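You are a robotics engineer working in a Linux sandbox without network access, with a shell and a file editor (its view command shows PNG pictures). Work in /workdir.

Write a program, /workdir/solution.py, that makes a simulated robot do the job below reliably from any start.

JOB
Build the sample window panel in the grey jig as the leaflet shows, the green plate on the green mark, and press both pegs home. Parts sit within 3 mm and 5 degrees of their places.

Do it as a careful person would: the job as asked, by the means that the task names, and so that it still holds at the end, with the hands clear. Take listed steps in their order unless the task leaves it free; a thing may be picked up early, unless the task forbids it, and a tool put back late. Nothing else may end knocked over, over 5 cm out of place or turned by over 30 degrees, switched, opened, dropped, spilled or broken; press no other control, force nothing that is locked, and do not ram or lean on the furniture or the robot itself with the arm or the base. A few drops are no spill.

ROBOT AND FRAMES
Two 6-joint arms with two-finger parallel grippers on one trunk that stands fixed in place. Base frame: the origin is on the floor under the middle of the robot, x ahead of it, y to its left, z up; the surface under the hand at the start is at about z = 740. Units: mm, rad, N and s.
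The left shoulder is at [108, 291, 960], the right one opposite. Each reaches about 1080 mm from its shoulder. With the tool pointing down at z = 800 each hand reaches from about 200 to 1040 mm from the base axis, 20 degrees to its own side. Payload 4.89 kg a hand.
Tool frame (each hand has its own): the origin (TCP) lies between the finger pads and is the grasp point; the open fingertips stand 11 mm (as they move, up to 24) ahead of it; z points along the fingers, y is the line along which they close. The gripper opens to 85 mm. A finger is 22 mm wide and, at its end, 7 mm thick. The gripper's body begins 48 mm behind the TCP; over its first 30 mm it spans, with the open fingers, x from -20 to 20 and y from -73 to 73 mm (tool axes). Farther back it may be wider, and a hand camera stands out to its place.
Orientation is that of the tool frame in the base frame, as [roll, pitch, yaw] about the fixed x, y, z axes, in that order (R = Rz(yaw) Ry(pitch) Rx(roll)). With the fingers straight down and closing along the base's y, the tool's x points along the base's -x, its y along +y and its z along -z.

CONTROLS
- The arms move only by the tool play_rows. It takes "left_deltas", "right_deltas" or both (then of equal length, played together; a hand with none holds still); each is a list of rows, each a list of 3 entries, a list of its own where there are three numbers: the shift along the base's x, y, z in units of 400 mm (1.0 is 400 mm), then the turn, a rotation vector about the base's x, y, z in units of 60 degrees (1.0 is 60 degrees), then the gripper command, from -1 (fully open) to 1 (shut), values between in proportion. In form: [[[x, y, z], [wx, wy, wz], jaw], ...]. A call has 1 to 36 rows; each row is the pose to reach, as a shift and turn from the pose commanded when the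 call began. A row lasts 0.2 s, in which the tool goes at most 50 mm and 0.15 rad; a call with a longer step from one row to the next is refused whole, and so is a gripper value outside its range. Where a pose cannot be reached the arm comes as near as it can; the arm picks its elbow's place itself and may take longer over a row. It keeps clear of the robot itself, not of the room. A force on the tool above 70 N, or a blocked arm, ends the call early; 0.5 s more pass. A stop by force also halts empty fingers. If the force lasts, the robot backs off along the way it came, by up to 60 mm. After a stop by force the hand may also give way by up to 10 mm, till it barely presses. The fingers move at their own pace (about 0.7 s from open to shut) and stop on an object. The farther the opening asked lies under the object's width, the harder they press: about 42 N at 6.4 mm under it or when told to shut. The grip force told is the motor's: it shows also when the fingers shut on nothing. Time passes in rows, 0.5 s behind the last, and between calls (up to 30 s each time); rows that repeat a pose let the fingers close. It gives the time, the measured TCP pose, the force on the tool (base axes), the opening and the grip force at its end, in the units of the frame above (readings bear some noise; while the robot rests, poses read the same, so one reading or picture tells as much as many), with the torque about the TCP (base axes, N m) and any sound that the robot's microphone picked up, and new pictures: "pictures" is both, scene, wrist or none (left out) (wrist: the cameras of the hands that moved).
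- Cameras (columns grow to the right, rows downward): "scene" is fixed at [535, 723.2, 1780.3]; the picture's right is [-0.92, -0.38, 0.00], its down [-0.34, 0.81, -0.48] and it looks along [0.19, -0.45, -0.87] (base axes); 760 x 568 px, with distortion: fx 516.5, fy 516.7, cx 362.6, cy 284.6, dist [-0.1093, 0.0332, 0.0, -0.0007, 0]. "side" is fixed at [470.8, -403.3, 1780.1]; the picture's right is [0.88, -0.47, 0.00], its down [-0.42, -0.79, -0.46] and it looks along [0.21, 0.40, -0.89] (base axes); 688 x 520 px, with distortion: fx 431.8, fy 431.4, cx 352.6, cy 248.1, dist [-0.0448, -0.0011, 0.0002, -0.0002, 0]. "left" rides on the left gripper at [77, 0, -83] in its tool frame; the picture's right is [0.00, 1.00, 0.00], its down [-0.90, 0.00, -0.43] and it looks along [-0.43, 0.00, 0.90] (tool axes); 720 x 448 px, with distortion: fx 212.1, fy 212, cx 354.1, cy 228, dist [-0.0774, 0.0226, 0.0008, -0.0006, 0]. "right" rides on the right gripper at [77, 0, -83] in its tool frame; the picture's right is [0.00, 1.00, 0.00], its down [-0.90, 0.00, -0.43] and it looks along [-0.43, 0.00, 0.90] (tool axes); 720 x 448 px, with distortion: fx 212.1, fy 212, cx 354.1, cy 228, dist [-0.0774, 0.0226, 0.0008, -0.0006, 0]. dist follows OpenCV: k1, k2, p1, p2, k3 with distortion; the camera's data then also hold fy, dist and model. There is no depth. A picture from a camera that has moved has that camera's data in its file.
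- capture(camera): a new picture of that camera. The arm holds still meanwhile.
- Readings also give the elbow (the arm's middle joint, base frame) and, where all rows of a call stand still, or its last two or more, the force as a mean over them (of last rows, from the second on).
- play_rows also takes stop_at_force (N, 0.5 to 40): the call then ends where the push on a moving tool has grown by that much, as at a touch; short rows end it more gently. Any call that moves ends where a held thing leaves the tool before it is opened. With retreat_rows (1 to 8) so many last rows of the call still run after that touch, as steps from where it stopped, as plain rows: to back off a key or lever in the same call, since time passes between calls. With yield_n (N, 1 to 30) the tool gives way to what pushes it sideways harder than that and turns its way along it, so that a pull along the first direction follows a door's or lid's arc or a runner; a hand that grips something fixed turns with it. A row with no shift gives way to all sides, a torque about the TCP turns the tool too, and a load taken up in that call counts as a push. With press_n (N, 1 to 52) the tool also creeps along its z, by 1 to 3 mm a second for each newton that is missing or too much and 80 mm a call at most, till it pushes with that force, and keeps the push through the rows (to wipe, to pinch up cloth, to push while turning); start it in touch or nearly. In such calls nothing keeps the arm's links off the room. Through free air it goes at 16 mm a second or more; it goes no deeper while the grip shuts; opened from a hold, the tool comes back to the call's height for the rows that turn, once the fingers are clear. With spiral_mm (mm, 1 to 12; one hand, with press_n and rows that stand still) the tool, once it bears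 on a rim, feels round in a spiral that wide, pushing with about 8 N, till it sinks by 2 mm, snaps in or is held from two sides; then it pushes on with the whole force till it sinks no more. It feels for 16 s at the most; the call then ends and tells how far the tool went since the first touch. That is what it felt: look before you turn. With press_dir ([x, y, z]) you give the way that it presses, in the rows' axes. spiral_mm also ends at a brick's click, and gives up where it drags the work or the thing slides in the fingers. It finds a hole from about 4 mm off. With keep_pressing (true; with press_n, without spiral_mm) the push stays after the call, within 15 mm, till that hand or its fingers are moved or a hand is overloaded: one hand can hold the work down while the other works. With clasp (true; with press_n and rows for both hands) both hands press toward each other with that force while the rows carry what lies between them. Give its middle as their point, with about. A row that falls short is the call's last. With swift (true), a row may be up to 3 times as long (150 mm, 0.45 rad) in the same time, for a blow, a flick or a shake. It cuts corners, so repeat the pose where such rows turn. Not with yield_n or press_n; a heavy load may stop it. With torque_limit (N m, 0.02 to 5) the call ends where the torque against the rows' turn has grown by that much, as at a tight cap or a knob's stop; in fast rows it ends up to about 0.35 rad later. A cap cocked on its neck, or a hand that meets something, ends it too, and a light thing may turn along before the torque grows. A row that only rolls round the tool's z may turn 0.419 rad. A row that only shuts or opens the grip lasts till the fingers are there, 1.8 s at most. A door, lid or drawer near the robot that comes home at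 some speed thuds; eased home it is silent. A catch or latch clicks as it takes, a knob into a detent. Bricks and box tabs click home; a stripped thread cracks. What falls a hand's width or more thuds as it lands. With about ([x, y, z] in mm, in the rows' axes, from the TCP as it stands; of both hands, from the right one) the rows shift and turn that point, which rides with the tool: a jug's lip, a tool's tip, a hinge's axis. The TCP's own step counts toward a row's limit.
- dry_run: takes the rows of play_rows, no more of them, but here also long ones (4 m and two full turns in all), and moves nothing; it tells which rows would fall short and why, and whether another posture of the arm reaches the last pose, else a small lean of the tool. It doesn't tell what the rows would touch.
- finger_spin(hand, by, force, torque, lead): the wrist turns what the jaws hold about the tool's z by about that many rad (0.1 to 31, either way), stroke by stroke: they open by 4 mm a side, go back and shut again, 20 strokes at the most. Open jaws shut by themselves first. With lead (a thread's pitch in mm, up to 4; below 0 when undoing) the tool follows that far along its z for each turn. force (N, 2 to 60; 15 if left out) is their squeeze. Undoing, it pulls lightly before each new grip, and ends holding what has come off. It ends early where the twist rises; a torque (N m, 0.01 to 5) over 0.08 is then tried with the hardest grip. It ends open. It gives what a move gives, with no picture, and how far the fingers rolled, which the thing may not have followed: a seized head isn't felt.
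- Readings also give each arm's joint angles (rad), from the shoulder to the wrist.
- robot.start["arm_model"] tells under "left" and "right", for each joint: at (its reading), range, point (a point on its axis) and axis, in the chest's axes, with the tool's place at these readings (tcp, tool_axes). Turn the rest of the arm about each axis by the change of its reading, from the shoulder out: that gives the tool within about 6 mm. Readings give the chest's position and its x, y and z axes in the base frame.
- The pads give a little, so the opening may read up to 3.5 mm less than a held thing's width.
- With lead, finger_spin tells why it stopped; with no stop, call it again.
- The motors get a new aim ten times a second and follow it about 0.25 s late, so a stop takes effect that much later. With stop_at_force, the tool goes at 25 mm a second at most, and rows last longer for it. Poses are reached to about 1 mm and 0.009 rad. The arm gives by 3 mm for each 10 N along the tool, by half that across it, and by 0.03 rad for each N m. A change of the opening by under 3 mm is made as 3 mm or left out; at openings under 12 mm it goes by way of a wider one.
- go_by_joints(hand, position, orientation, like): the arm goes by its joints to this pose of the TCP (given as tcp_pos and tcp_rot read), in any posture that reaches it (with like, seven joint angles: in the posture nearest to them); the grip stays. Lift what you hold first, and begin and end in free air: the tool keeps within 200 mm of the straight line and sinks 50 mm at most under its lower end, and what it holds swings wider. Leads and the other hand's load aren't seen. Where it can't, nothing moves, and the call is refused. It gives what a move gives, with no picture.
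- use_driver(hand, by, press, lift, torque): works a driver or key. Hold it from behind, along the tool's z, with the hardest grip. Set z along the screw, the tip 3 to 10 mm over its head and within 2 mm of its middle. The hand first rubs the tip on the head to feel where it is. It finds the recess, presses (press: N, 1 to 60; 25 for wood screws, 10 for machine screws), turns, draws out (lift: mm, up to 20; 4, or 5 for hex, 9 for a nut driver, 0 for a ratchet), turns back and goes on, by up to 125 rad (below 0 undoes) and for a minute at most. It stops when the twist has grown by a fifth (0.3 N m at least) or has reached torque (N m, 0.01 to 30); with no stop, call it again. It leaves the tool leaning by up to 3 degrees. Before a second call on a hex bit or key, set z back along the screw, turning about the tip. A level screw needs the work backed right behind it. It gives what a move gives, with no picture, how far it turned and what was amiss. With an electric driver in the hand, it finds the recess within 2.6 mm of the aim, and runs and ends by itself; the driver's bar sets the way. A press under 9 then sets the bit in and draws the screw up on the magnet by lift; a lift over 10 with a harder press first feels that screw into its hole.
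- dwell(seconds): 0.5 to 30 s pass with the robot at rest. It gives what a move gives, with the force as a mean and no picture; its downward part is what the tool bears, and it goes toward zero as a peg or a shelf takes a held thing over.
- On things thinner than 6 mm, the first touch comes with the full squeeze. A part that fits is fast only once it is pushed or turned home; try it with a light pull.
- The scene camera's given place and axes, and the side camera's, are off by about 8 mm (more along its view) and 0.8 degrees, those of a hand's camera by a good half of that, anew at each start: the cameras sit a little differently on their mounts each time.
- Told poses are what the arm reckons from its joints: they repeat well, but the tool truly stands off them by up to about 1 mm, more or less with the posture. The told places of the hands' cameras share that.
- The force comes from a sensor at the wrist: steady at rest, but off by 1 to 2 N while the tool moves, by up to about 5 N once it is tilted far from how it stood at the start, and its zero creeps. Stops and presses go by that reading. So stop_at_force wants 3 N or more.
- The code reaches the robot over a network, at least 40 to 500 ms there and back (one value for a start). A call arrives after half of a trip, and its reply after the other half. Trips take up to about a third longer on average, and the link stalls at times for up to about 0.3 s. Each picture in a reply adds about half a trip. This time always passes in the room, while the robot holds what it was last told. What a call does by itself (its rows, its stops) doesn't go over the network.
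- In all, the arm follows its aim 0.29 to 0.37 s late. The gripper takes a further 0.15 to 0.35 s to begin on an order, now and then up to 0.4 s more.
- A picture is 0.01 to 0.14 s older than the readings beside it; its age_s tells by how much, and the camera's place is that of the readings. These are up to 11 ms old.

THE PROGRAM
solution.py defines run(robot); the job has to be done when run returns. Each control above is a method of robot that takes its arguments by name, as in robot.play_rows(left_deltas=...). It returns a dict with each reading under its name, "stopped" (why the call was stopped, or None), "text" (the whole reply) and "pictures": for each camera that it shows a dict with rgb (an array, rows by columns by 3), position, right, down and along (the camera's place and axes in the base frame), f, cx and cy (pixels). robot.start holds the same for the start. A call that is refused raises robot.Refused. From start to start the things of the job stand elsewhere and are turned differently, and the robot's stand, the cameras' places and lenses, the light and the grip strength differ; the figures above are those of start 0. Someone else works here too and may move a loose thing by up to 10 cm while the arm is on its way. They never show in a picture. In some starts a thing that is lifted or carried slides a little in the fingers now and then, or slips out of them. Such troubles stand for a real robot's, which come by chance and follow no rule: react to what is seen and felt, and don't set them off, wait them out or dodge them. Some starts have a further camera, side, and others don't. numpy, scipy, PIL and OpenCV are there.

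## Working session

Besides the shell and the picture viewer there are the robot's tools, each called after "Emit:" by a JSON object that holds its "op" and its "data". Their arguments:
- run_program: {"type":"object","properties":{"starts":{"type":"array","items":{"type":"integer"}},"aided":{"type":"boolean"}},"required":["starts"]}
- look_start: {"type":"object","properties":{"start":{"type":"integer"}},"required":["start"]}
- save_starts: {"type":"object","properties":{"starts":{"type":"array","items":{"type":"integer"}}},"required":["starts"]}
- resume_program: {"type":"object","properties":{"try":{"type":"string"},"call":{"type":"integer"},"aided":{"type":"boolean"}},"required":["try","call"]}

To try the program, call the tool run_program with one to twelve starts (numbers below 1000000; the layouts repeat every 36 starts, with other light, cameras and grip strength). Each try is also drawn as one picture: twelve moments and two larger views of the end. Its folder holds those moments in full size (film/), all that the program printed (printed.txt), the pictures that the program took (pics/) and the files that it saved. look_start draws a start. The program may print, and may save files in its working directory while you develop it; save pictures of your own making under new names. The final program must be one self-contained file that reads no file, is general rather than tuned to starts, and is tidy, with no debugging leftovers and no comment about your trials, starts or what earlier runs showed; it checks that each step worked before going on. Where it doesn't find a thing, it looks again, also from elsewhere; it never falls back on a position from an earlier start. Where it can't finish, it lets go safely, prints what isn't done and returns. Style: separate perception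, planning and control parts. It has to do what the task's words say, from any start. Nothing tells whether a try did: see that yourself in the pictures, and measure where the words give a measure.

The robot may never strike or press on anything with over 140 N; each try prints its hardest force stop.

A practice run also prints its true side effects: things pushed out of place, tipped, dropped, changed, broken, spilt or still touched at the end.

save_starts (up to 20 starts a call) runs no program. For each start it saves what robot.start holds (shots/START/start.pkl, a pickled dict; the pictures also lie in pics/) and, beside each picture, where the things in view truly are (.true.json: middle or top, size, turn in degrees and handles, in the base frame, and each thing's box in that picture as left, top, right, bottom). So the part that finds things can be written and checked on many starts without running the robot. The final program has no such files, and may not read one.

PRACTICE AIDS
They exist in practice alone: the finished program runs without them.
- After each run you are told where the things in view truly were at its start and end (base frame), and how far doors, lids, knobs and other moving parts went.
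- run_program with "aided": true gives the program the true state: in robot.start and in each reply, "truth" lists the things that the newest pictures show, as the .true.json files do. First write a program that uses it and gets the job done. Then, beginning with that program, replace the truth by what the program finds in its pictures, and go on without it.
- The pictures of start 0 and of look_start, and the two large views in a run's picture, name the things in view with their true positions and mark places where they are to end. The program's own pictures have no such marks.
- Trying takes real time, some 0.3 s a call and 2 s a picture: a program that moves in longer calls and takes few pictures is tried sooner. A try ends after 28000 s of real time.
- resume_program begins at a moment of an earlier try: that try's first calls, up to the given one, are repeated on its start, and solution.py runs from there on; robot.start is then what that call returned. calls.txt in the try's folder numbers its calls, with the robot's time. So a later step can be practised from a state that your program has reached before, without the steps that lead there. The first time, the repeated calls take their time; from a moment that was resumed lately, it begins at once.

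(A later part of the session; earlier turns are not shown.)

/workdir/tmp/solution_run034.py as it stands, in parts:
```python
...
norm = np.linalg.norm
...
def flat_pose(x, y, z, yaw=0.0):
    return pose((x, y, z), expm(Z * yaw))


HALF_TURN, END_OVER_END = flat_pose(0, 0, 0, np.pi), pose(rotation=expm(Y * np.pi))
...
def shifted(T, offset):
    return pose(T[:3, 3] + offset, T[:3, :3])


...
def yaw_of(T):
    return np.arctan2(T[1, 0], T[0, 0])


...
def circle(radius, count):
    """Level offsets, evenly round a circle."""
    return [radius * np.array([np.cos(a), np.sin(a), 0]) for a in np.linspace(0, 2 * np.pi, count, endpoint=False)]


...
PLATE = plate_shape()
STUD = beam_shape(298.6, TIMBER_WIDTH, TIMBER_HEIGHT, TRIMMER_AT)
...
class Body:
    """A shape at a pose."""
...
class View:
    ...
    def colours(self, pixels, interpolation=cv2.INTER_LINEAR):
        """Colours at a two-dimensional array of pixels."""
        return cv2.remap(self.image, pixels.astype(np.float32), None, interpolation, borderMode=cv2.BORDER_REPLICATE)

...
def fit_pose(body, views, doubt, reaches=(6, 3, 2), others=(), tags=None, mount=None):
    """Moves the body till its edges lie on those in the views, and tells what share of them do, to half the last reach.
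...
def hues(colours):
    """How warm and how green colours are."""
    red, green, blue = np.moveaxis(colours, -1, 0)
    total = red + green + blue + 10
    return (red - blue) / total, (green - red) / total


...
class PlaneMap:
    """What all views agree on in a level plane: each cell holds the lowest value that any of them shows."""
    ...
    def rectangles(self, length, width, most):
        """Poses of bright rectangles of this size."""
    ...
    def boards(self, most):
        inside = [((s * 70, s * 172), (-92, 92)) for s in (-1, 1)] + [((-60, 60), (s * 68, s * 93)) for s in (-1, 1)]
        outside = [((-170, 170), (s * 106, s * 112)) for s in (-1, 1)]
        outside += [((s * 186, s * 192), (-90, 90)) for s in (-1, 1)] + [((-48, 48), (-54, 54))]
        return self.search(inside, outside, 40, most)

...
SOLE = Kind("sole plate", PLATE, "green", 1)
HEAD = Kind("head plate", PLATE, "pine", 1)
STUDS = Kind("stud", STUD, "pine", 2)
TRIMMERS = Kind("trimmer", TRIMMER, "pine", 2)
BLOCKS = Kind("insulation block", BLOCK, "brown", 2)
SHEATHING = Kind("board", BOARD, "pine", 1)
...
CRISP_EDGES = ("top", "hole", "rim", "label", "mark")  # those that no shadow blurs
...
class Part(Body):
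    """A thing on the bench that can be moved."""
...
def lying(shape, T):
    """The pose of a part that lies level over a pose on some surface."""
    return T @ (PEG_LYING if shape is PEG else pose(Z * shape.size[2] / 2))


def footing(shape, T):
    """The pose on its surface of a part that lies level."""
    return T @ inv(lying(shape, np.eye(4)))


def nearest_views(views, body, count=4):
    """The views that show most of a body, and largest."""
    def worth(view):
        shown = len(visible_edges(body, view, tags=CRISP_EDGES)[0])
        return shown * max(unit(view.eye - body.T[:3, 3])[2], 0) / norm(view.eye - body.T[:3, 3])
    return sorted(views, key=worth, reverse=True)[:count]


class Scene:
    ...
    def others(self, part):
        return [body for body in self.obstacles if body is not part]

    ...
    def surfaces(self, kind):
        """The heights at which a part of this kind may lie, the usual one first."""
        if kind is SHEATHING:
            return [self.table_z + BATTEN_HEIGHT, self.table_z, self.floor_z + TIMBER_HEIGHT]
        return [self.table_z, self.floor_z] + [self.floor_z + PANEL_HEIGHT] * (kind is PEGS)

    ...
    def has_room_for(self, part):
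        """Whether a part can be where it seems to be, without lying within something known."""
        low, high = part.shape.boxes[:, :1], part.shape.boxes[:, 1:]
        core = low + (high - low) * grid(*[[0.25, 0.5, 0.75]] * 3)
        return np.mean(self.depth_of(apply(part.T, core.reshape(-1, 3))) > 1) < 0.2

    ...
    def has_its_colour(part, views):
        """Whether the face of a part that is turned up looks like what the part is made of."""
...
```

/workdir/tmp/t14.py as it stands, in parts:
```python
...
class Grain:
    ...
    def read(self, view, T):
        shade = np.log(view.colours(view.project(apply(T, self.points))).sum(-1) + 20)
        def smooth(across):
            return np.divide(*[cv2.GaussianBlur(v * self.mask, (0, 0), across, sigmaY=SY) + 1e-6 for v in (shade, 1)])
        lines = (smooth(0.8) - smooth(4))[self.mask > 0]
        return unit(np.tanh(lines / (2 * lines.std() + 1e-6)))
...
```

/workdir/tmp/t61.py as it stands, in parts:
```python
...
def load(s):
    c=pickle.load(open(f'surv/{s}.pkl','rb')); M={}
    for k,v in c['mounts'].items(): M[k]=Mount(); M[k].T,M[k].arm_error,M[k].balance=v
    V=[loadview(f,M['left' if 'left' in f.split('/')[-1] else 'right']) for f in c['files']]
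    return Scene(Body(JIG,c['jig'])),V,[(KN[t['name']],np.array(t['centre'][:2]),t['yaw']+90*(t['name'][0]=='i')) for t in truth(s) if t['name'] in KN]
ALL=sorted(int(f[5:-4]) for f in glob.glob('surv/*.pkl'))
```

```bash
cd /workdir && cat src/e_scene.py
```

```text
# ======================================================================================
# Perception: what is known of the bench
# ======================================================================================

Kind = namedtuple("Kind", "name shape material count")
SOLE = Kind("sole plate", PLATE, "green", 1)
HEAD = Kind("head plate", PLATE, "pine", 1)
STUDS = Kind("stud", STUD, "pine", 2)
TRIMMERS = Kind("trimmer", TRIMMER, "pine", 2)
BLOCKS = Kind("insulation block", BLOCK, "brown", 2)
SHEATHING = Kind("board", BOARD, "pine", 1)
PEGS = Kind("peg", PEG, "brown", 2)
PEG_STAND = Kind("peg stand", STAND, "pine", 1)
BEAMS = SOLE, HEAD, STUDS, TRIMMERS, BLOCKS

CRISP_EDGES = ("top", "hole", "rim", "label", "mark")  # those that no shadow blurs
BATTEN_HEIGHT = 32.0
PANEL_HEIGHT = TIMBER_HEIGHT + BOARD_THICKNESS


class Part(Body):
    """A thing on the bench that can be moved."""

    def __init__(self, kind, T):
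        super().__init__(kind.shape, T)
        self.kind, self.seat = kind, None  # seat: the one in which it has been found to lie home

    @property
    def seated(self):
        return self.seat is not None

    @property
    def centre(self):
        return self.T[:3, 3]


def is_level(shape, T):
    """Whether a part lies the way it does on the table at the start."""
    return footing(shape, T)[2, 2] > (0.96 if shape is PEG else 0.9993)


def lying(shape, T):
    """The pose of a part that lies level over a pose on some surface."""
    return T @ (PEG_LYING if shape is PEG else pose(Z * shape.size[2] / 2))


def footing(shape, T):
    """The pose on its surface of a part that lies level."""
    return T @ inv(lying(shape, np.eye(4)))


def nearest_views(views, body, count=4):
    """The views that show most of a body, and largest."""
    def worth(view):
        shown = len(visible_edges(body, view, tags=CRISP_EDGES)[0])
        return shown * max(unit(view.eye - body.T[:3, 3])[2], 0) / norm(view.eye - body.T[:3, 3])
    return sorted(views, key=worth, reverse=True)[:count]


class Scene:
    """The jig and the parts as they were last measured, and the ways to find and measure them."""

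    def __init__(self, jig):
        self.jig, self.parts = jig, []
        self.failed_picks = []  # tool poses at which the fingers got no hold

    @property
    def floor_z(self):
        return self.jig.T[2, 3]

    @property
    def table_z(self):
        return self.floor_z - JIG_THICKNESS

    @property
    def bodies(self):
        return [self.jig] + self.parts

    @property
    def obstacles(self):
        return self.bodies + [Body(LEAFLET, self.jig.T)]

    def others(self, part):
        return [body for body in self.obstacles if body is not part]

    @property
    def bench(self):
        """The x and y ranges in which parts may lie."""
        x, y = self.jig.T[:2, 3]
        return (x - 380, x + 470), (y - 700, y + 700)

    def surfaces(self, kind):
        """The heights at which a part of this kind may lie, the usual one first."""
        if kind is SHEATHING:
            return [self.table_z + BATTEN_HEIGHT, self.table_z, self.floor_z + TIMBER_HEIGHT]
        return [self.table_z, self.floor_z] + [self.floor_z + PANEL_HEIGHT] * (kind is PEGS)

    def seated(self, *kinds):
        return [part for part in self.parts if part.seated and (part.kind in kinds or not kinds)]

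    def loose(self, *kinds):
        return [part for part in self.parts if not part.seated and (part.kind in kinds or not kinds)]

    def missing(self, kind):
        return kind.count - sum(part.kind is kind for part in self.parts)

    def is_stray(self, part):
        """Whether a loose part has fallen over, or onto the jig or another part."""
        return not is_level(part.shape, part.T) or footing(part.shape, part.T)[2, 3] > self.surfaces(part.kind)[0] + 5

    def neighbours(self, part):
        """The loose beams that leave no room for a finger beside a part, the nearest first."""
        gaps = {other: box_distance(part.shape.boxes, apply(inv(part.T) @ other.T, other.shape.bulk)).min()
                for other in self.loose(*BEAMS) if other is not part}
        return sorted((other for other in gaps if gaps[other] < 45), key=gaps.get)

    def discover(self, kind, views, area=None, surface=None):
        """Adds those parts of a kind that lie level in the views and that are not known yet."""
        surface, size = surface or self.surfaces(kind)[0], kind.shape.size
        if kind is PEGS:
            guesses = PlaneMap(views, surface + 10, area or self.bench, brownness, self.obstacles).pegs(8)
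        else:
            plane = PlaneMap(views, surface + size[2], area or self.bench, woodiness, self.parts)
            guesses = plane.boards(2) if kind is SHEATHING else plane.rectangles(*size[:2], 5)
        for guess in guesses:
            part = Part(kind, lying(kind.shape, flat_pose(*guess[:2, 3], surface, yaw_of(guess))))
            if self.missing(kind) and self.has_room_for(part):
                near = nearest_views(views, part)
                if self.refit(part, near, 6) and self.has_its_colour(part, near) and self.has_room_for(part):
                    self.parts.append(part)

    def has_room_for(self, part):
        """Whether a part can be where it seems to be, without lying within something known."""
        low, high = part.shape.boxes[:, :1], part.shape.boxes[:, 1:]
        core = low + (high - low) * grid(*[[0.25, 0.5, 0.75]] * 3)
        return np.mean(self.depth_of(apply(part.T, core.reshape(-1, 3))) > 1) < 0.2

    def depth_of(self, points, within=10):
        """How deep each point lies in the table or in a known thing near it; below zero where it is clear of all."""
        depth = self.table_z - points[:, 2]
        for body in self.obstacles:
            local = apply(inv(body.T), points)
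            near = box_distance(body.shape.hull, local) < within
            depth[near] = np.maximum(depth[near], -box_distance(body.shape.boxes, local[near]))
        return depth

    def discover_fallen(self, kind, views, place):
        """Adds a part that may lie any way up and lean on others. Straight edges of nothing known give the lead."""
        shape, maps = kind.shape, [EdgeMap(view, 5) for view in views]
        samples = shape.samples[::len(shape.samples) // 70]
        leads, guesses = [], []
        for ends in lines_in_space(maps, self.table_z + np.r_[0:170:5.0, 170:310:10.0], place, 340):
            points = np.linspace(*ends, 5)
            known = np.median(self.depth_of(points)) > -4
            new = all(norm(np.cross(points - a, unit(b - a)), axis=1).max() > 4 for a, b in leads)
            if len(leads) < 14 and new and not known:
                leads.append(ends)
                poses = poses_along(shape, ends)
                inner = surface_points(shape.hull, 50) @ poses[:, :3, :3].transpose(0, 2, 1) + poses[:, None, :3, 3]
                depths = self.depth_of(inner.reshape(-1, 3)).reshape(len(poses), -1).max(1)
                poses = poses[(depths < 8) & (depths > -20)]
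                if len(poses):
                    scores = mean_support(np.concatenate([edges.support(samples, poses) for edges in maps], axis=1), 30)
                    guesses += [(poses[i], scores[i]) for i in np.argsort(-scores)[:20]]
        trials = []
        for guess in best_apart(*map(np.array, zip(*guesses)), shape, 6, 12) if guesses else []:
            rough = Body(shape, guess)
            fit_pose(rough, views, [8, 8, 8, 0.1, 0.05, 0.05], (6, 4, 3), self.bodies)
            for turn in (np.eye(4), HALF_TURN)[:1 + (shape in (PLATE, STUD))]:
                part = Part(kind, rough.T @ turn)
                share = fit_pose(part, views, [5, 5, 5, 0.1, 0.03, 0.03], (4, 3, 2), self.bodies)
                trials.append((share * self.has_its_colour(part, views) * self.has_room_for(part), part))
        _dbg[:] = leads, guesses, trials
        share, part = max(trials, key=lambda trial: trial[0], default=(0, None))
        log("   fallen", kind.name, round(share, 2), part and show(part.T))
        if share > 0.55:
            self.parts.append(part)

    def find_hole(self, part, views):
        """Turns the pose of a plate over if the views speak for its hole being on the other face. Tells whether they do."""
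        top, bottom = (sum(shows_hole(T, view, self.others(part)) for view in views)
                       for T in (part.T, part.T @ END_OVER_END))
        turned = part.shape is PLATE and bottom > top
        if turned:
            part.T = part.T @ END_OVER_END
            log("   turned over", top, bottom)
        return turned

    def examine(self, part, views):
        """Finds out how a beam or board that has fallen is tilted."""
        fit_pose(part, views, [8, 8, 8, 0.1, 0.05, 0.05], (6, 4, 3, 2), self.bodies)
        self.find_hole(part, views)
        self.refit(part, views, 4)
        log("   found", part.kind.name, show(part.T))

    def discover_standing(self, seat, view):
        """Adds a peg that stands in its hole, upright or leaning."""
        head = find_ring(PEG_FACE, apply(seat, -X * (PEG.end + 15)), view, (8, 8))
        if head is not None and self.missing(PEGS):
            axis = unit(apply(seat, X * (PEG.neck + BOARD_THICKNESS / 2)) - head)
            peg = Part(PEGS, peg_pose(head + axis * PEG.end, axis))
            if self.has_its_colour(peg, [view]):
                self.parts.append(peg)

    def discover_fallen_peg(self, views, place):
        """Adds a peg near a place that may lean or stand any way up. Its head gives the lead."""
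        axes = [Z, -Z] + [unit(offset + Z * rise) for offset in circle(1, 8) for rise in (-1, -0.2, 0.6)]
        balls = brown_balls(views, self.table_z + np.arange(5, 130, 2.0), PEG_HEAD_RADIUS - 1.5, self.obstacles)
        heads = (head for head in balls if norm((head - place)[:2]) < 300 and head[0] < self.bench[0][1] - 20
                 and -42 < self.depth_of(head[None], 50)[0] < -3)
        tinted, trials = [in_brown(view) for view in views], []
        for head, axis in itertools.product(itertools.islice(heads, 8), axes):
            peg = Part(PEGS, peg_pose(head + axis * (PEG.end - PEG_HEAD / 2), axis))
            if self.has_room_for(peg):
                share = fit_pose(peg, tinted, [5, 5, 5, 0.5, 0.5, 0.5], (8, 5, 3, 3), self.obstacles)
                trials.append((share * self.has_room_for(peg), peg))
        share, peg = max(trials, key=lambda trial: trial[0], default=(0, None))
        log("   fallen peg", len(trials), np.sort([t[0] for t in trials])[::-1][:6].round(2).tolist(), peg and show(peg.T))
        if share > 0.72:
            peg.T = peg_pose(peg.centre, peg.T[:3, 0])
            self.parts.append(peg)

    def review(self, views, place, wanted):
        """Brings what is known of the loose parts round a place up to date, and looks there for a wanted kind."""
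        kinds = [wanted]
        for part in self.loose():
            near = box_distance(part.shape.hull, apply(inv(part.T), [place]))[0] < 170
            if near and not self.find_again(part, nearest_views(views, part)):
                self.parts.remove(part)
                kinds.append(part.kind)
            elif near:
                self.find_hole(part, views)
        for kind in kinds:
            known = len(self.parts)
            for surface in self.surfaces(kind):
                if self.missing(kind):
                    self.discover(kind, views, [(value - 300, value + 300) for value in place[:2]], surface)
            if kind is not PEGS:
                if self.missing(kind):
                    self.discover_fallen(kind, views, place)
                for part in self.parts[known:]:
                    self.examine(part, views)

    @staticmethod
    def has_its_colour(part, views):
        """Whether the face of a part that is turned up looks like what the part is made of."""
        if part.kind is PEGS:
            spots = patch(part, (-15, 12), (-2, 2), 5) if is_level(PEG, part.T) else patch(part, (-PEG.end,) * 2, (-6, 6), 0)
        else:
            axis, half = np.abs(part.T[2, :3]).argmax(), part.shape.size / 2
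            points = grid(np.linspace(0.4, 0.8, 7) if part.kind is SHEATHING else np.linspace(0.2, 0.4, 7),
                          *[np.linspace(-0.3, 0.3, 4)] * 2) * half
            points[:, axis] = half[axis] * np.sign(part.T[2, axis])
            spots = apply(part.T, points)[None]
        return looks_like(median_colour(views, spots), part.kind.material)

    def refit(self, part, views, reach=8, widely=False):
        """Fits a loose part anew, where it may have been shifted a little. Tells whether the views show it there."""
        guesses, level = [part.T], is_level(part.shape, part.T)
        if level and part.shape in (PLATE, STUD, PEG):
            guesses.append(lying(part.shape, footing(part.shape, part.T) @ HALF_TURN))
        if widely:
            guesses = [shifted(T, offset) for T in guesses for offset in circle(9, 8)]
        doubt = [10, 10, 1.0, 0.003, 0.003, 0.1] if level else [6, 6, 1.5, 0.02, 0.01, 0.06]
        trials, reaches = [Body(part.shape, T) for T in guesses], (reach, reach / 2, 3, 2)
        if part.kind is PEGS:  # a round thing has a soft outline
            views = [in_brown(view) for view in views]
            reaches = np.maximum(reaches, 3 * views[0].focal[0] / norm(views[0].eye - part.centre))
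        tags = CRISP_EDGES if level else None
        shares = [fit_pose(trial, views, doubt, reaches, self.others(part), tags) for trial in trials]
        if max(shares) < (0.62 if level else 0.5) + 0.12 * widely:
            return False
        part.T = trials[np.argmax(shares)].T
        if level:
            foot = footing(part.shape, part.T)
            surface = min(self.surfaces(part.kind), key=lambda z: abs(z - foot[2, 3]))
            if abs(surface - foot[2, 3]) < 4:
                part.T = lying(part.shape, flat_pose(*foot[:2, 3], surface, yaw_of(foot)))
        return True

    def find_again(self, part, views):
        """Follows a loose part that may have been pushed. A lengthwise shift shows only once the rest is made up for."""
        for _ in range(2):
            if part.kind in BEAMS and is_level(part.shape, part.T):
                part.T = part.T @ pose(X * slid_by(part, views))
            before = part.centre
            if not (self.refit(part, views) or self.refit(part, views, widely=True)):
                return False
            if part.kind not in BEAMS or norm(part.centre - before) < 4:
                break
        return True

    def refit_seated(self, part, seat, views, flat):
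        """Measures a part that has been put into a seat, and may be known to lie flat. Tells whether the views show it."""
        trial = Body(part.shape, seat)
        doubt = [3, 3, 0.2, 0.001, 0.001, 0.02] if flat else [3, 3, 3, 0.004, 0.03, 0.02]
        seen = fit_pose(trial, views, doubt, (8, 5, 3, 2, 2), self.others(part), CRISP_EDGES) > 0.6
        part.T = trial.T if seen else seat
        return seen
```

```bash
cd /workdir && cat src/z_job.py; cat tmp/t61.py; cat tmp/t57.py; ls tmp/surv | wc -l
```

```text
# ======================================================================================
# The job
# ======================================================================================

FLOOR_GUESS = 740.0 + JIG_THICKNESS
# Tool poses as x, y, z, yaw, pitch, roll (mm, degrees): in the base frame, then from the jig's middle.
JIG_SEARCH = [(660, 90, 1030, 0, 12, 0), (700, 200, 1050, -90, 10, 0), (560, -60, 1080, 20, 15, 0),
              (720, 0, 1010, 0, 0, 0), (620, 180, 1000, -20, 5, 0)]
JIG_VIEWS = [(-20, 0, 200, 0, -20, 0), (20, 0, 230, 90, 0, 0), (170, 100, 260, 0, 0, -12), (20, 10, 230, -90, 0, 0)]
BENCH_VIEWS = {
    "left": [(-60, 370, 320, -90, 0, 0), (230, 400, 290, -90, 0, 12), (200, 400, 290, 0, 10, 0), (-90, 450, 320, 0, 0, 0)],
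    "right": [(0, -470, 300, 90, 0, 0), (140, -520, 280, 0, 5, 0), (-80, -420, 300, 0, 0, 0)],
}
# Views round a place: turn, distance, height over the table, pitch.
RING_VIEWS = [(0, 0, 320, 0)] + [(turn, 130, 215, 12) for turn in (-140, -75, 0, 75, 140)]
MOST_SETBACKS, MOST_ACTIONS = 14, 70
STEPS = [(SOLE, HEAD), (STUDS,), (TRIMMERS,), (BLOCKS,), (SHEATHING,), (PEGS,)]


def listed_pose(entry, origin=np.eye(4)):
    return origin @ tool_pose(entry[:3], *rad(entry[3:]))


def mirrored(entry):
    x, y, z, yaw, pitch, roll = entry
    return x, -y, z, -yaw, pitch, -roll


class Job(Skills):
    """Goes through the leaflet's steps in their order, and gets over setbacks."""

    def __init__(self, robot):
        super().__init__(robot)
        self.setbacks, self.surveyed, self.frame_checked = 0, False, True
        self.lost = {}  # for each kind, the part that fell last, as it was then

    @property
    def variation(self):
        """-1, 0 or 1, changing with each setback, so that a search is not repeated from the very same places."""
        return (self.setbacks + 1) % 3 - 1

    def outlook(self, offset):
        """The pose that listed views count from: the jig's, or after a setback one that lies so far beside it."""
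        return shifted(self.scene.jig.T, self.variation * np.array(offset))

    def locate_jig(self):
        """Looks for the jig from one place after another. Gives it with the pictures that were taken."""
        views = []
        for entry in np.roll(JIG_SEARCH, -self.setbacks, axis=0):
            views.append(self.look_from(self.left, listed_pose(entry)))
            jig = find_jig(views[-1], FLOOR_GUESS)
            if jig:
                return Body(JIG, flat_pose(*jig.T[:3, 3], yaw_of(jig.T))), views
        raise Trouble("the jig was not found")

    def survey(self):
        """Finds the jig, fits both hand cameras to it, and finds the parts."""
        for arm in self.arms:
            arm.set_error(np.eye(4))
            arm.mount = Mount()
        jig, views = self.locate_jig()
        self.scene = Scene(jig)
        for arm in self.arms:
            entries = JIG_VIEWS if arm is self.left else [mirrored(entry) for entry in JIG_VIEWS]
            own = [self.look_from(arm, listed_pose(entry, self.outlook((15, 20, 0)))) for entry in entries]
            seen = jig if arm is self.left else Body(JIG, jig.T)
            if calibrate(arm.mount, own, seen) < 0.6:
                raise Trouble(f"the {arm.side} camera could not be fitted to the jig")
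            arm.set_error(jig.T @ inv(seen.T))
            views += own + [self.look_from(arm, listed_pose(entry, jig.T)) for entry in BENCH_VIEWS[arm.side]]
        for kind in (SHEATHING, STUDS, SOLE, HEAD, TRIMMERS, BLOCKS, PEG_STAND):
            self.scene.discover(kind, views)
        for part in self.scene.parts:
            self.scene.refit(part, nearest_views(views, part), 4)
        self.surveyed = True

    def find_missing(self, kinds):
        """Looks over the bench anew while parts of these kinds are not known."""
        views, origin = [], self.outlook((60, 90, 0))
        for arm in self.arms:
            if any(self.scene.missing(kind) for kind in kinds):
                arm.ask_opening(85)
                views += self.views_from(arm, [listed_pose(entry, origin) for entry in BENCH_VIEWS[arm.side]])
                for kind in kinds:
                    self.scene.discover(kind, views)
        for kind in kinds:
            if self.scene.missing(kind):
                self.part = self.lost.get(kind)
                raise Trouble(f"a {kind.name} was not found")

    def views_from(self, arm, tools):
        """Pictures from those of these poses that the hand can get to."""
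        views = []
        for tool in tools:
            with contextlib.suppress(NoWay):
                views.append(self.look_from(arm, tool))
        return views

    def inspect(self, arm):
        """Measures anew what the next part will go on, with the camera of the hand that will add it."""
        views = self.view_jig(arm)
        for part in self.scene.seated(SHEATHING) or self.scene.seated(SOLE, HEAD, STUDS, TRIMMERS):
            if not self.is_seen_home(part, part.seat, views, part.kind is SHEATHING) and not self.scene.seated(PEGS):
                self.confirm(arm, part, part.seat)
        self.frame_checked = True

    def search_near(self, kind, place):
        """Views a place from several sides, and takes stock of what lies there."""
        arm, heading = self.nearest_arm(place)
        arm.ask_opening(85)
        tools, lowest = [], max(body.top for body in self.scene.bodies) + 80
        for turn, radius, height, pitch in RING_VIEWS:
            over = [*place[:2], max(self.scene.table_z + height, lowest)]
            tool = tool_pose(over, heading + rad(turn + 20 * self.variation), rad(pitch))
            tools.append(shifted(tool, radius * unit(tool[:3, 0] * [1, 1, 0])))
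        views = self.views_from(arm, tools)
        self.scene.review(views, place, kind)
        if kind is PEGS and kind in self.step and self.scene.missing(PEGS):
            for seat in seats_of(self.scene, PEGS)[::12]:
                self.scene.discover_standing(seat, self.view_hole(seat))
            if self.scene.missing(PEGS):
                self.scene.discover_fallen_peg(views, place)

    def recover(self, trouble):
        """Frees the hands after a step that failed, and finds out where the part that it was about has got to."""
        part = self.part
        self.frame_checked = False
        if isinstance(trouble, Dropped):
            self.scene.parts.remove(part)
            self.lost[part.kind] = part
        self.back_off()
        if any(arm.held for arm in self.arms):
            self.put_aside()
        elif part:
            self.search_near(part.kind, part.centre)
            for found in self.scene.loose(part.kind) if part.kind in self.step else []:
                seat = seat_taken(self.scene, found, not isinstance(trouble, NotHome))
                if seat is not None:
                    self.confirm(self.nearest_arm(found.centre)[0], found, seat)

    @property
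    def step(self):
        """The kinds of the first step that is not done."""
        return next((kinds for kinds in STEPS if len(self.scene.seated(*kinds)) < sum(kind.count for kind in kinds)), ())

    def plan_seating(self, part):
        return plan_move(self.scene, self.arms, part, seats_of(self.scene, part.kind))

    def plan_clearing(self, part):
        return plan_aside(self.scene, self.arms, part)

    def make_room(self, part):
        """Takes a neighbour away from a part that the fingers cannot get round, or else drags it into the open."""
        self.part = part
        self.scene.failed_picks.clear()
        clearing = next(filter(None, map(self.plan_clearing, self.scene.neighbours(part))), None)
        if clearing:
            return self.transfer(clearing, self.plan_clearing)
        stroke = plan_drag(self.scene, self.arms, part)
        if not stroke:
            raise Trouble(f"no hand can take the {part.kind.name}")
        self.drag(stroke)
        self.search_near(part.kind, part.centre)

    def move_next(self, parts):
        """Brings one of these parts nearer to its seat, first any that has fallen."""
        strays = [part for part in parts if self.scene.is_stray(part)]
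        move = min(filter(None, map(self.plan_seating, strays or parts)), key=lambda move: move.cost, default=None)
        if not move or sum(norm(tool[:3, 3] - move.part.centre) < 70 for tool in self.scene.failed_picks) > 1:
            return self.make_room(move.part if move else (strays or parts)[0])
        if move.final and not strays and (move.part.kind in (SHEATHING, PEGS) or not self.frame_checked):
            self.inspect(move.arm)
        self.transfer(move, self.plan_seating)

    def advance(self):
        """Does the next thing that the job needs."""
        if any(self.scene.missing(kind) for kind in self.step):
            self.find_missing(self.step)
        else:
            self.move_next(self.scene.loose(*self.step))

    def build(self):
        pending = None
        for _ in range(MOST_ACTIONS):
            try:
                if not self.surveyed:
                    self.survey()
                elif pending:
                    self.recover(pending)
                elif self.step:
                    self.advance()
                else:
                    return
                pending = None
            except (Trouble, ValueError) as trouble:  # the latter from a fit that had nothing to go on
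                log("TROUBLE", trouble if isinstance(trouble, Trouble) else __import__("traceback").format_exc())
                print("Setback:", trouble)
                pending, self.setbacks = trouble, self.setbacks + 1
                if self.setbacks > MOST_SETBACKS:
                    raise

    def withdraw(self):
        """Leaves the hands empty and clear of the work."""
        with contextlib.suppress(Trouble):
            self.back_off()
            if any(arm.held for arm in self.arms):
                self.put_aside()
        for arm in self.arms:
            with contextlib.suppress(Trouble):
                self.park(arm)

    def undone(self):
        done = [part.kind for part in self.scene.seated()] if self.scene else []
        lacking = {kind.name: kind.count - done.count(kind) for kinds in STEPS for kind in kinds}
        return [f"{count} x {name}" for name, count in lacking.items() if count > 0]


def run(robot):
    job = Job(robot)
    try:
        job.build()
    except (Trouble, ValueError) as trouble:
        print("Stopped:", trouble)
    finally:
        if job.scene:
            job.withdraw()
        print("Not in place: " + ", ".join(job.undone()) if job.undone() else "The panel is built.")
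"""survey statistics: t61.py parity [starts]; per kind: guess errors and shares of true parts, best share of a false one"""
__name__='x'; exec(open('t2.py').read())
KN={'sole plate':SOLE,'head plate':HEAD,'wall stud':STUDS,'window trimmer':TRIMMERS,'insulation block':BLOCKS,'sheathing board':SHEATHING}
def load(s):
    c=pickle.load(open(f'surv/{s}.pkl','rb')); M={}
    for k,v in c['mounts'].items(): M[k]=Mount(); M[k].T,M[k].arm_error,M[k].balance=v
    V=[loadview(f,M['left' if 'left' in f.split('/')[-1] else 'right']) for f in c['files']]
    return Scene(Body(JIG,c['jig'])),V,[(KN[t['name']],np.array(t['centre'][:2]),t['yaw']+90*(t['name'][0]=='i')) for t in truth(s) if t['name'] in KN]
ALL=sorted(int(f[5:-4]) for f in glob.glob('surv/*.pkl'))
"""survey regression on logged runs: t57.py parity"""
__name__='x'; exec(open('ov.py').read())
import re,os
todo=[('027',s) for s in '72 74 76 77 79 80 83 84 86 87 88 89'.split()]+[('028',s) for s in '18 21 22 23 26 28'.split()]+[('029',s) for s in '19 20 24 25 27 29 30 31 32 33 34 35'.split()]+[('024',s) for s in '37 39 42 45 46 49'.split()]
for run,s in todo[int(sys.argv[1])::2]:
    L=run_looks(run,s); n=next((i for i,l in enumerate(L) if l['parts']),None)
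    if n is None: print(run,s,'no survey'); continue
    last={l['side']:l['mount'] for l in L[:n]}
    V=[view_of({**l,'mount':last[l['side']]}) for l in L[:n]]; ref=scene_of(L[n]); sc=Scene(ref.jig); t=time.time()
    for kind in (SHEATHING, STUDS, SOLE, HEAD, TRIMMERS, BLOCKS, PEG_STAND): sc.discover(kind,V)
    for p in sc.parts: sc.refit(p,nearest_views(V,p),4)
    err=[min((norm(p.centre-q.centre) for p in sc.parts if p.kind is q.kind),default=99) for q in ref.parts]
    out='%s %s %.0fs n %d/%d maxerr %.1f'%(run,s,time.time()-t,len(sc.parts),len(ref.parts),max(err))
    m=next((i for i,l in enumerate(L) if any(p[0]=='peg' for p in l['parts'])),None)
    if m:
        k=m
        while not any(p[0]=='peg' for p in L[k-1]['parts']) and m-k<4: k-=1
        V=[view_of(l) for l in L[k:m]]; sc=scene_of(L[k]); sc.discover(PEGS,V); ref=scene_of(L[m])
        out+=' pegs %s'%[round(min((norm(p.centre-q.centre) for p in sc.loose(PEGS)),default=99),1) for q in ref.loose(PEGS)]
    print(out,flush=True)
72
```

```bash
cd /workdir && cat src/c_vision.py; cat tmp/t59.py; cat tmp/ed.py
```

```text
# ======================================================================================
# Perception: pictures, and fitting the models' edges to them
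# ======================================================================================


class Mount:
    """How a camera truly sits relative to the place told for it, how its arm's poses are off, and its colour cast."""

    def __init__(self):
        self.T, self.arm_error = np.eye(4), np.eye(4)
        self.balance = np.ones(3, np.float32)


class View:
    """A hand camera's picture. It knows the tool's pose, and the boxes in the tool frame that block its sight."""

    def __init__(self, picture, mount, told_tool, blinkers):
        self.image = cv2.GaussianBlur(np.asarray(picture["rgb"], np.float32), (0, 0), 0.6)
        u, _, vt = np.linalg.svd(np.array([picture["right"], picture["down"], picture["along"]], float).T)
        self.told = pose(picture["position"], u @ vt)
        self.focal = np.array([picture["f"], picture.get("fy", picture["f"])], float)
        self.centre = np.array([picture["cx"], picture["cy"]], float)
        self.dist = np.array(picture.get("dist", np.zeros(5)), float)
        self.mount, self.told_tool, self.blinkers = mount, told_tool, blinkers

    @property
    def T(self):
        return self.mount.arm_error @ self.told @ self.mount.T

    @property
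    def eye(self):
        return self.T[:3, 3]

    def lens(self, local):
        """Pixels of points given in the camera's frame; far off the picture for those behind it."""
        depth = np.maximum(local[..., 2], 1e-3)
        x, y = np.clip(local[..., 0] / depth, -4, 4), np.clip(local[..., 1] / depth, -4, 4)
        k1, k2, p1, p2, k3 = self.dist
        r2 = x * x + y * y
        gain = 1 + r2 * (k1 + r2 * (k2 + r2 * k3))
        bent = np.stack([x * gain + 2 * p1 * x * y + p2 * (r2 + 2 * x * x),
                         y * gain + 2 * p2 * x * y + p1 * (r2 + 2 * y * y)], -1)
        return bent * self.focal + self.centre

    def project(self, points):
        return self.lens(apply(inv(self.T), points))

    def sights(self, pixels):
        """The directions in which these pixels look."""
        matrix = np.array([[self.focal[0], 0, self.centre[0]], [0, self.focal[1], self.centre[1]], [0, 0, 1]])
        flat = cv2.undistortPoints(pixels.reshape(-1, 1, 2).astype(float), matrix, self.dist).reshape(pixels.shape)
        return flat @ self.T[:3, :2].T + self.T[:3, 2]

    def colours(self, pixels, interpolation=cv2.INTER_LINEAR):
        """Colours at a two-dimensional array of pixels."""
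        return cv2.remap(self.image, pixels.astype(np.float32), None, interpolation, borderMode=cv2.BORDER_REPLICATE)

    def clear_of_gripper(self):
        """A mask of the pixels that show the room."""
        mask = np.zeros(self.image.shape[:2], np.uint8)
        mask[3:-3, 3:-3] = 1
        steps = grid(*[np.linspace(0, 1, 3)] * 3)
        for low, high in self.blinkers + np.array([[-1.0], [1.0]]):
            pixels = self.project(apply(self.mount.arm_error @ self.told_tool, low + steps * (high - low)))
            cv2.fillConvexPoly(mask, cv2.convexHull(np.clip(pixels, -9e3, 9e3).astype(np.int32)), 0)
        return cv2.erode(mask, np.ones((5, 5), np.uint8))

    def shows(self, pixels):
        """Which pixels lie in the picture and are not covered by the gripper."""
        if getattr(self, "_mask_for", None) is not self.mount.T:
            self._mask, self._mask_for = self.clear_of_gripper(), self.mount.T
        return self._mask[self.cells(pixels)] > 0

    def cells(self, pixels):
        """The rows and columns nearest to pixels."""
        return tuple(np.clip(np.rint(pixels[..., 1 - i]), 0, self.image.shape[i] - 1).astype(int) for i in (0, 1))


def hidden(points, view, bodies):
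    """Which points lie behind these bodies, or nearly so."""
    blocked = np.zeros(len(points), bool)
    for body in bodies:
        local = inv(body.T)
        margin = np.array([[-2.0, -2.0, 0.5], [2.0, 2.0, 0.5]]) * (body.shape is not JIG)
        blocked |= sight_blocked(body.shape.boxes[body.shape is JIG:] + margin, apply(local, view.eye), apply(local, points))
    return blocked


def visible_edges(body, view, others=(), tags=None):
    """The edge samples of a body, in its own frame, that this view should show."""
    eye = apply(inv(body.T), view.eye)
    points, tangents, names = body.shape.edges_from(eye)
    world = apply(body.T, points)
    keep = view.shows(view.project(world))
    if tags:
        keep &= np.isin(names, tags)
    lifted = points + unit(eye - points) * 2.0
    keep &= ~sight_blocked(body.shape.opaque, eye, lifted)
    keep &= ~hidden(world, view, [other for other in others if other is not body and norm((other.T - body.T)[:3, 3]) < 600])
    return points[keep], tangents[keep], names[keep]


def edge_profiles(view, points, tangents, reach):
    """Pixels and picture normals of edge samples, and the colour contrast along those normals."""
    pixels = view.project(points)
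    along = unit(view.project(points + tangents * 0.5) - pixels)
    normals = along[:, ::-1] * [1, -1]
    offsets = np.arange(-reach - 1.5, reach + 1.6, 0.5)
    lines = pixels[:, None] + normals[:, None] * offsets[:, None]
    colours = sum(view.colours(lines + along[:, None] * s, cv2.INTER_CUBIC) for s in (-1, 0, 1)) / 3
    contrast = norm(colours[:, 4:] - colours[:, :-4], axis=2) * view.shows(lines[:, 2:-2])
    return pixels, normals, offsets[2:-2], contrast


def match_edges(body, view, reach, others=(), tags=None):
    """Finds each visible edge sample in the picture, within reach pixels of where it is expected."""
    points, tangents, names = visible_edges(body, view, others, tags)
    if not len(points):
        return None
    pixels, normals, offsets, contrast = edge_profiles(view, apply(body.T, points),
                                                       tangents @ body.T[:3, :3].T, reach)
    before, middle, after = contrast[:, :-2], contrast[:, 1:-1], contrast[:, 2:]
    peaks = (middle > before) & (middle >= after) & (before > 0) & (after > 0)
    liking = np.sqrt(middle) * peaks * np.exp(-0.5 * (offsets[1:-1] / reach) ** 2)
    best = (np.arange(len(points)), liking.argmax(1))
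    a, b, c = before[best], middle[best], after[best]
    offset = offsets[1:-1][best[1]] + 0.25 * (a - c) / np.minimum(a - 2 * b + c, -1e-6)
    weight = np.clip((b - 8) / 32, 0, 1) * peaks[best]
    return dict(view=view, points=points, tangents=tangents, tags=names, normals=normals, weight=weight,
                pixels=pixels + normals * np.where(weight > 0, offset, 0)[:, None])


def edge_errors(body, match):
    """Pixel errors of matched edges, with their slopes by the body's pose and the camera's mount."""
    view = match["view"]
    world = apply(body.T, match["points"])
    local = apply(inv(view.T), world)
    pixels = view.lens(local)
    errors = ((pixels - match["pixels"]) * match["normals"]).sum(1)
    slope = np.stack([((view.lens(local + axis * 0.01) - pixels) * match["normals"]).sum(1) * 100
                      for axis in np.eye(3)], 1)
    in_base = slope @ view.T[:3, :3].T
    return errors, np.c_[in_base, np.cross(world - body.T[:3, 3], in_base), -slope, -np.cross(local, slope)]


def fit_pose(body, views, doubt, reaches=(6, 3, 2), others=(), tags=None, mount=None):
    """Moves the body till its edges lie on those in the views, and tells what share of them do, to half the last reach.

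    doubt holds how far its present pose may be off, as three shifts and three turns in level axes along it.
    Other bodies may hide it. A mount that is given is adjusted along with the pose.
    """
    prior = body.T
    mount_doubt = [5, 5, 10, 0.01, 0.01, 0.01] if mount else np.full(6, 1e-9)
    axes = np.eye(12)
    axes[:3, :3] = axes[3:6, 3:6] = expm(Z * yaw_of(prior))
    stiffness = axes @ np.diag(1 / np.r_[doubt, mount_doubt] ** 2) @ axes.T
    share = 0.0
    for reach in reaches:
        matches = list(filter(None, (match_edges(body, view, reach, others, tags) for view in views)))
        if sum(len(match["points"]) for match in matches) < 10:
            return 0.0
        weights = np.concatenate([match["weight"] for match in matches])
        for scale in (reach / 2, reach / 3, reach / 4, reach / 4):
            errors, slopes = map(np.concatenate, zip(*(edge_errors(body, match) for match in matches)))
            trust = weights / (1 + (errors / scale) ** 2) ** 2
            drift = np.r_[difference(body.T, prior), difference(mount.T, np.eye(4)) if mount else np.zeros(6)]
            step = -np.linalg.solve(slopes.T @ (slopes * trust[:, None]) + stiffness,
                                    slopes.T @ (errors * trust) + stiffness @ drift)
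            body.T = nudged(body.T, step[:6])
            if mount:
                mount.T = mount.T @ pose(step[6:9], expm(step[9:]))
        share = float(np.mean((np.abs(errors) < reach / 2) & (weights > 0.15)))
    return share


class EdgeMap:
    """How near each pixel of a view lies to an edge, for each of eight directions. Rates many poses at once."""

    def __init__(self, view, tolerance):
        across, down = (cv2.Sobel(view.image, cv2.CV_32F, *order) / 4 for order in ((1, 0), (0, 1)))
        xx, xy, yy = (across * across).sum(2), (across * down).sum(2), (down * down).sum(2)
        angle = np.arctan2(2 * xy, xx - yy) / 2
        strength = np.sqrt((xx + yy + np.hypot(xx - yy, 2 * xy)) / 2)
        slopes = [(strength * part(angle)).astype(np.int16) for part in (np.cos, np.sin)]
        self.view, self.nearness = view, np.zeros((8, *angle.shape), np.float32)
        for least in (14, 40):
            edges = cv2.Canny(*slopes, least * 0.7, least, L2gradient=True) > 0
            for k in range(8):
                alike = edges & (np.abs(wrap(2 * angle - k * np.pi / 4)) < 0.7)
                distance = cv2.distanceTransform((~alike).astype(np.uint8), cv2.DIST_L2, 3)
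                self.nearness[k] += np.clip(1 - distance / tolerance, 0, 1) / 2

    def at(self, points, tangents):
        """How well the picture bears out edges given in the camera's frame; NaN where it cannot show them."""
        pixels = self.view.lens(points)
        along = self.view.lens(points + tangents) - pixels
        direction = np.rint(np.arctan2(along[..., 0], -along[..., 1]) * 8 / np.pi).astype(int) % 8
        return np.where(self.view.shows(pixels), self.nearness[(direction, *self.view.cells(pixels))], np.nan)

    def support(self, samples, poses):
        """The same for the edge samples of a shape at each of many poses."""
        points, tangents, face, other_face = samples.transpose(1, 0, 2)
        in_camera = inv(self.view.T) @ poses
        turns, places = in_camera[:, :3, :3], in_camera[:, None, :3, 3]
        sight = -places @ turns - points
        facing = np.maximum((sight * face).sum(2), (sight * other_face).sum(2)) > 0
        turns = turns.transpose(0, 2, 1)
        return np.where(facing, self.at(points @ turns + places, tangents @ turns), np.nan)


def mean_support(support, doubt):
    """The mean of each row. Rows with few entries count for less."""
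    return np.nansum(support, -1) / (np.isfinite(support).sum(-1) + doubt)


def best_apart(poses, scores, shape, count, apart):
    """The best-scoring poses of a shape whose corners lie at least that far apart."""
    corners = grid(*shape.hull[0].T) @ poses[:, :3, :3].transpose(0, 2, 1) + poses[:, None, :3, 3]
    scores, chosen = scores.copy(), []
    while len(chosen) < count and scores.max() > -np.inf:
        chosen.append(poses[scores.argmax()])
        scores[norm(corners - corners[scores.argmax()], axis=2).max(1) < apart] = -np.inf
    return chosen


def slid_by(body, views):
    """How far a beam has been pushed along itself. Its long edges do not tell that, so all shifts are compared."""
    shifts = np.arange(-110, 111, 1.0)
    samples = body.shape.samples[np.isin(body.shape.tags, ("top", "hole"))]
    poses = body.T @ pose(X * shifts[:, None])
    scores = mean_support(np.concatenate([EdgeMap(view, 3).support(samples, poses) for view in views], axis=1), 10)
    _state["slid"] = scores.max() - scores[np.abs(shifts) < 6].max(), shifts[scores.argmax()]
    return shifts[scores.argmax()] * (scores.max() > scores[np.abs(shifts) < 6].max() + 0.06)


def slipped(T, pads, step):
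    """A pose after a slip between the pads: a shift and a turn in their frame. Takes a stack of slips too."""
    return pads @ pose(step[..., :3], expm(step[..., 3:])) @ inv(pads) @ T


def slip_between(T, reference, pads):
    return difference(inv(pads) @ T @ inv(reference) @ pads, np.eye(4))


class HoldWatch:
    """The top face of a part as it was when gripped. Its outline and its grain show how it moves between the pads."""

    SIDEWAYS = np.array([0, 1, 0, 0, 0, 1])  # those parts of a slip which the pictures tell better than the grasp does
    GRAIN_STEPS = np.diag([0, 0.2, 0.5, 0, 0.008, 0])[[1, 2, 4]]

    def __init__(self, part, view, pads):
        self.shape = part.shape
        seen = self.by_outline(view, part.T)[1]
        T = slipped(part.T, pads, slip_between(seen, part.T, pads) * self.SIDEWAYS)
        self.outline_error = inv(seen) @ T
        middle = apply(inv(T), pads[:3, 3])
        xs, ys = middle[0] + np.arange(-110, 110, 1.0), middle[1] + np.arange(-17, 17, 0.4)
        self.points = np.stack(np.broadcast_arrays(xs[:, None], ys, part.shape.size[2] / 2), -1)
        on_face = box_distance(part.shape.boxes, self.points.reshape(-1, 3) - Z * 3) < -2.5
        mask = on_face.reshape(len(xs), -1) & view.shows(view.project(apply(T, self.points)))
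        self.mask = cv2.erode(mask.astype(np.float32), np.ones((3, 3)))
        self.pattern = self.grain(view, T)
        self.slopes = np.stack([(self.grain(view, slipped(T, pads, step)) - self.grain(view, slipped(T, pads, -step))) / 2
                                for step in self.GRAIN_STEPS], 1)

    def grain(self, view, T):
        """The lengthwise lines on the face if the part is at T. Shadows are broader, and so are left out."""
        shade = np.log(view.colours(view.project(apply(T, self.points))).sum(-1) + 20)

        def smooth(across):
            return np.divide(*[cv2.GaussianBlur(v * self.mask, (0, 0), across, sigmaY=3) + 1e-6 for v in (shade, 1)])

        lines = (smooth(0.8) - smooth(4))[self.mask > 0]
        return unit(np.tanh(lines / (2 * lines.std() + 1e-6)))

    def by_grain(self, view, T, pads):
        """How like the first grain the view is at the best pose near T, and that pose."""
        for _ in range(12):
            T = slipped(T, pads, np.linalg.lstsq(self.slopes, self.pattern - self.grain(view, T))[0] @ self.GRAIN_STEPS)
        return self.grain(view, T) @ self.pattern, T

    def by_outline(self, view, T):
        """The share of the outline that the view shows at the best pose near T, and that pose."""
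        trial = Body(self.shape, T)
        return fit_pose(trial, [view], [3, 2, 2, 0.003, 0.03, 0.01], (8, 5, 3, 2, 2), tags=("top", "hole")), trial.T

    def follow(self, view, T, pads):
        """The pose of the part that was last known at T, or None. A slip counts only if outline and grain both show it."""
        slips = grid(np.arange(-21, 22, 1.5), [0], np.arange(-12, 17, 4), [0], np.arange(-0.64, 0.65, 0.04), [0])
        poses = slipped(T, pads, slips)
        support = EdgeMap(view, 5).support(self.shape.samples[np.isin(self.shape.tags, ("top", "hole"))], poses)
        scores = mean_support(support, 10)
        trials = []
        for guess in [T @ inv(self.outline_error)] + best_apart(poses, scores, self.shape, 5, 4):
            share, outlined = self.by_outline(view, guess)
            outlined = outlined @ self.outline_error
            likeness, grained = self.by_grain(view, outlined, pads)
            merit = share + max(likeness, 0.5) + 0.15 * (not trials)
            trials.append((merit, outlined, grained if likeness > 0.75 else outlined))
        merit, *witnesses = max(trials, key=lambda trial: trial[0])
        by_outline, by_grain = (slip_between(seen, T, pads) * [1, 1, 1, 0, 1, 1] for seen in witnesses)
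        _state["merit"] = [round(float(t[0]), 2) for t in trials], by_outline, by_grain
        if merit < 1.15:
            return None
        agreed = np.median([by_outline, by_grain, np.zeros(6)], axis=0)
        sure = (np.abs(agreed[[0, 2, 4]]) > [1.5, 1.3, 0.011]).any()
        return slipped(T, pads, (by_outline + 2 * by_grain) / 3 * (1 if sure else self.SIDEWAYS))


"""replay of the survey from saved pictures: t59.py RUN/START..."""
exec(open('/workdir/tmp/dev.py').read())
def pics(d): return [f for f in sorted(glob.glob(f'/workdir/runs/{d}/pics/*.png')) if ('left' in f or 'right' in f) and not f.split('/')[-1].startswith('000')]
def survey(d):
    F=pics(d); M={'left':Mount(),'right':Mount()}; lv=lambda f: loadview(f,M['left' if 'left' in f.split('/')[-1] else 'right'])
    n=next(i for i,f in enumerate(F) if 'right' in f.split('/')[-1])-8; V=[lv(f) for f in F[:n+15]]
    jig=find_jig(V[n-1],758.); jig=Body(JIG,flat_pose(*jig.T[:3,3],yaw_of(jig.T)))
    calibrate(M['left'],V[n:n+4],jig); seen=Body(JIG,jig.T); calibrate(M['right'],V[n+8:n+12],seen); M['right'].arm_error=jig.T@inv(seen.T)
    return Scene(jig),V,F,lv
if __name__=='__main__':
    sc,V,F,lv=survey('035_start3607'); print(len(V),show(sc.jig.T))
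    sc.discover(SHEATHING,V)
    def trace(kind,views,sc):
        size=kind.shape.size; plane=PlaneMap(views,sc.table_z+size[2],sc.bench,woodiness,sc.parts)
        for g in plane.rectangles(*size[:2],8):
            part=Part(kind,lying(kind.shape,flat_pose(*g[:2,3],sc.table_z,yaw_of(g)))); near=nearest_views(views,part)
            trial=[Body(part.shape,T) for T in (part.T,part.T@HALF_TURN)]
            sh=[fit_pose(t,near,[10,10,1,.003,.003,.1],(6,3,3,2),sc.others(part),CRISP_EDGES) for t in trial]
            room=sc.has_room_for(part); ok=sc.refit(part,near,6); P=patch(part,(30,60),(-5,5),31.5)
            print(show(g).round()[[0,1,5]],room,np.round(sh,2),ok,sc.has_its_colour(part,near),np.round(hues(median_colour(near,P)),3),median_colour(near,P).round())
        return plane
    a=trace(STUDS,V,sc); print()
    W=[lv(f) for f in F if 200<=int(f.split('/')[-1][:3])<=206]; b=trace(STUDS,W,sc)
    montage([np.nan_to_num(p.values,nan=0)[::-1,::-1] for p in (a,b)],1,'c3.png')
def sub(p, old, new):
    p='/workdir/src/'+p if '/' not in p else p
    s=open(p).read(); assert s.count(old)==1,(p,old,s.count(old)); open(p,'w').write(s.replace(old,new))
def between(p, a, b, new):
    p='/workdir/src/'+p if '/' not in p else p
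    s=open(p).read(); assert s.count(a)==1,(a,s.count(a)); i=s.index(a); j=s.index(b,i) if b else len(s); open(p,'w').write(s[:i]+new+s[j:])
```

```bash
cd /workdir/tmp && cat t2.py | head -20; cat > t62.py <<'E'
"""guess statistics: t62.py parity variant"""
exec(open('t61.py').read())
variant=sys.argv[2]
def wood2(colours):
    bright=colours.max(-1)
    return bright*np.clip(np.maximum((hues(colours)[0]+0.02)/0.04,(bright-235)/15),0.3,1)
feat={'old':woodiness,'new':wood2}[variant]
def share(sc,part,near,widely):
    guesses=[part.T]
    if part.shape in (PLATE,STUD): guesses.append(lying(part.shape,footing(part.shape,part.T)@HALF_TURN))
    if widely: guesses=[shifted(T,o) for T in guesses for o in circle(9,8)]
    tr=[Body(part.shape,T) for T in guesses]
    sh=[fit_pose(t,near,[10,10,1,.003,.003,.1],(6,3,3,2),sc.others(part),CRISP_EDGES) for t in tr]
    return max(sh),tr[int(np.argmax(sh))].T
rows=[]
for s in ALL[int(sys.argv[1])::2]:
    sc,V,T=load(s)
    for kind in (SHEATHING,STUDS,SOLE,HEAD,TRIMMERS,BLOCKS):
        size=kind.shape.size; surface=sc.surfaces(kind)[0]
        plane=PlaneMap(V,surface+size[2],sc.bench,feat,sc.parts)
        G=plane.boards(2) if kind is SHEATHING else plane.rectangles(*size[:2],5)
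        add=[]
        for rank,g in enumerate(G):
            part=Part(kind,lying(kind.shape,flat_pose(*g[:2,3],surface,yaw_of(g))))
            if not sc.has_room_for(part): continue
            near=nearest_views(V,part); sh,P=share(sc,part,near,False); part.T=P
            d=min(norm(P[:2,3]-c) for k,c,y in T if k is kind); d0=min(norm(g[:2,3]-c) for k,c,y in T if k is kind)
            col=sc.has_its_colour(part,near); room=sc.has_room_for(part)
            rows.append((s,kind.name,rank,d0,d,sh,col,room))
            if d<6 and sh>0.62 and all(norm(q.centre-part.centre)>20 for q in add): add.append(part)
        sc.parts+=add
        if len(add)<kind.count: print('MISS',s,kind.name,[np.round(r[2:6],2).tolist() for r in rows if r[0]==s and r[1]==kind.name],flush=True)
pickle.dump(rows,open(f'rows_{variant}_{sys.argv[1]}.pkl','wb'))
E
(time python3 t62.py 0 old) > o0.txt 2>&1 & (time python3 t62.py 1 old) > o1.txt 2>&1; wait; cat o0.txt o1.txt
```

```text
exec(open('dev.py').read())
import re
def truth(s):
    T={}
    for f in glob.glob(f'../shots/{s%36}/pics/*.true.json'):
        for t in json.load(open(f))['things']: T[(t['name'],tuple(t['centre']))]=t
    return list(T.values())
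def jig_true(s):
    b=[t for t in truth(s) if t['name']=='sheathing board'][0]['centre']; return np.array([b[0]-45,b[1]+330,758.])
STARTS=[1,2,3,4,6,7,11,17,18,19,28,33]
def load_survey(s):
    out={}
    for side in('left','right'):
        M=Mount(); out[side]=[loadview(f,M) for f in sorted(glob.glob(f'../runs/007_start{s}/pics/*_{side}.png')) if '/000_' not in f]
    return out
def calibrated(s):
    V=load_survey(s); J={}
    for side in V:
        vs=V[side][:5] if side=='left' else V[side][:4]
        jig=Body(JIG,flat_pose(*jig_true(s)))
Still running in the background as job /tmp/bash_jobs.1000/91c322bf5ad3 (pid 13708).
```

```bash
cd /workdir/tmp && cat o0.txt o1.txt; ps aux | grep t62 | head; free -m
```

```text
MISS 3607 stud [[0.0, 1.52, 1.78, 0.99], [1.0, 6.81, 5.84, 0.36], [2.0, 119.61, 119.2, 0.6], [3.0, 486.92, 480.16, 0.65], [4.0, 536.54, 531.62, 0.27]]
agent    14057  0.0  0.0   4320  2616 ?        S    22:56   0:00 grep t62
               total        used        free      shared  buff/cache   available
Mem:            3984         920        2921          13         399        3064
Swap:              0           0           0
```

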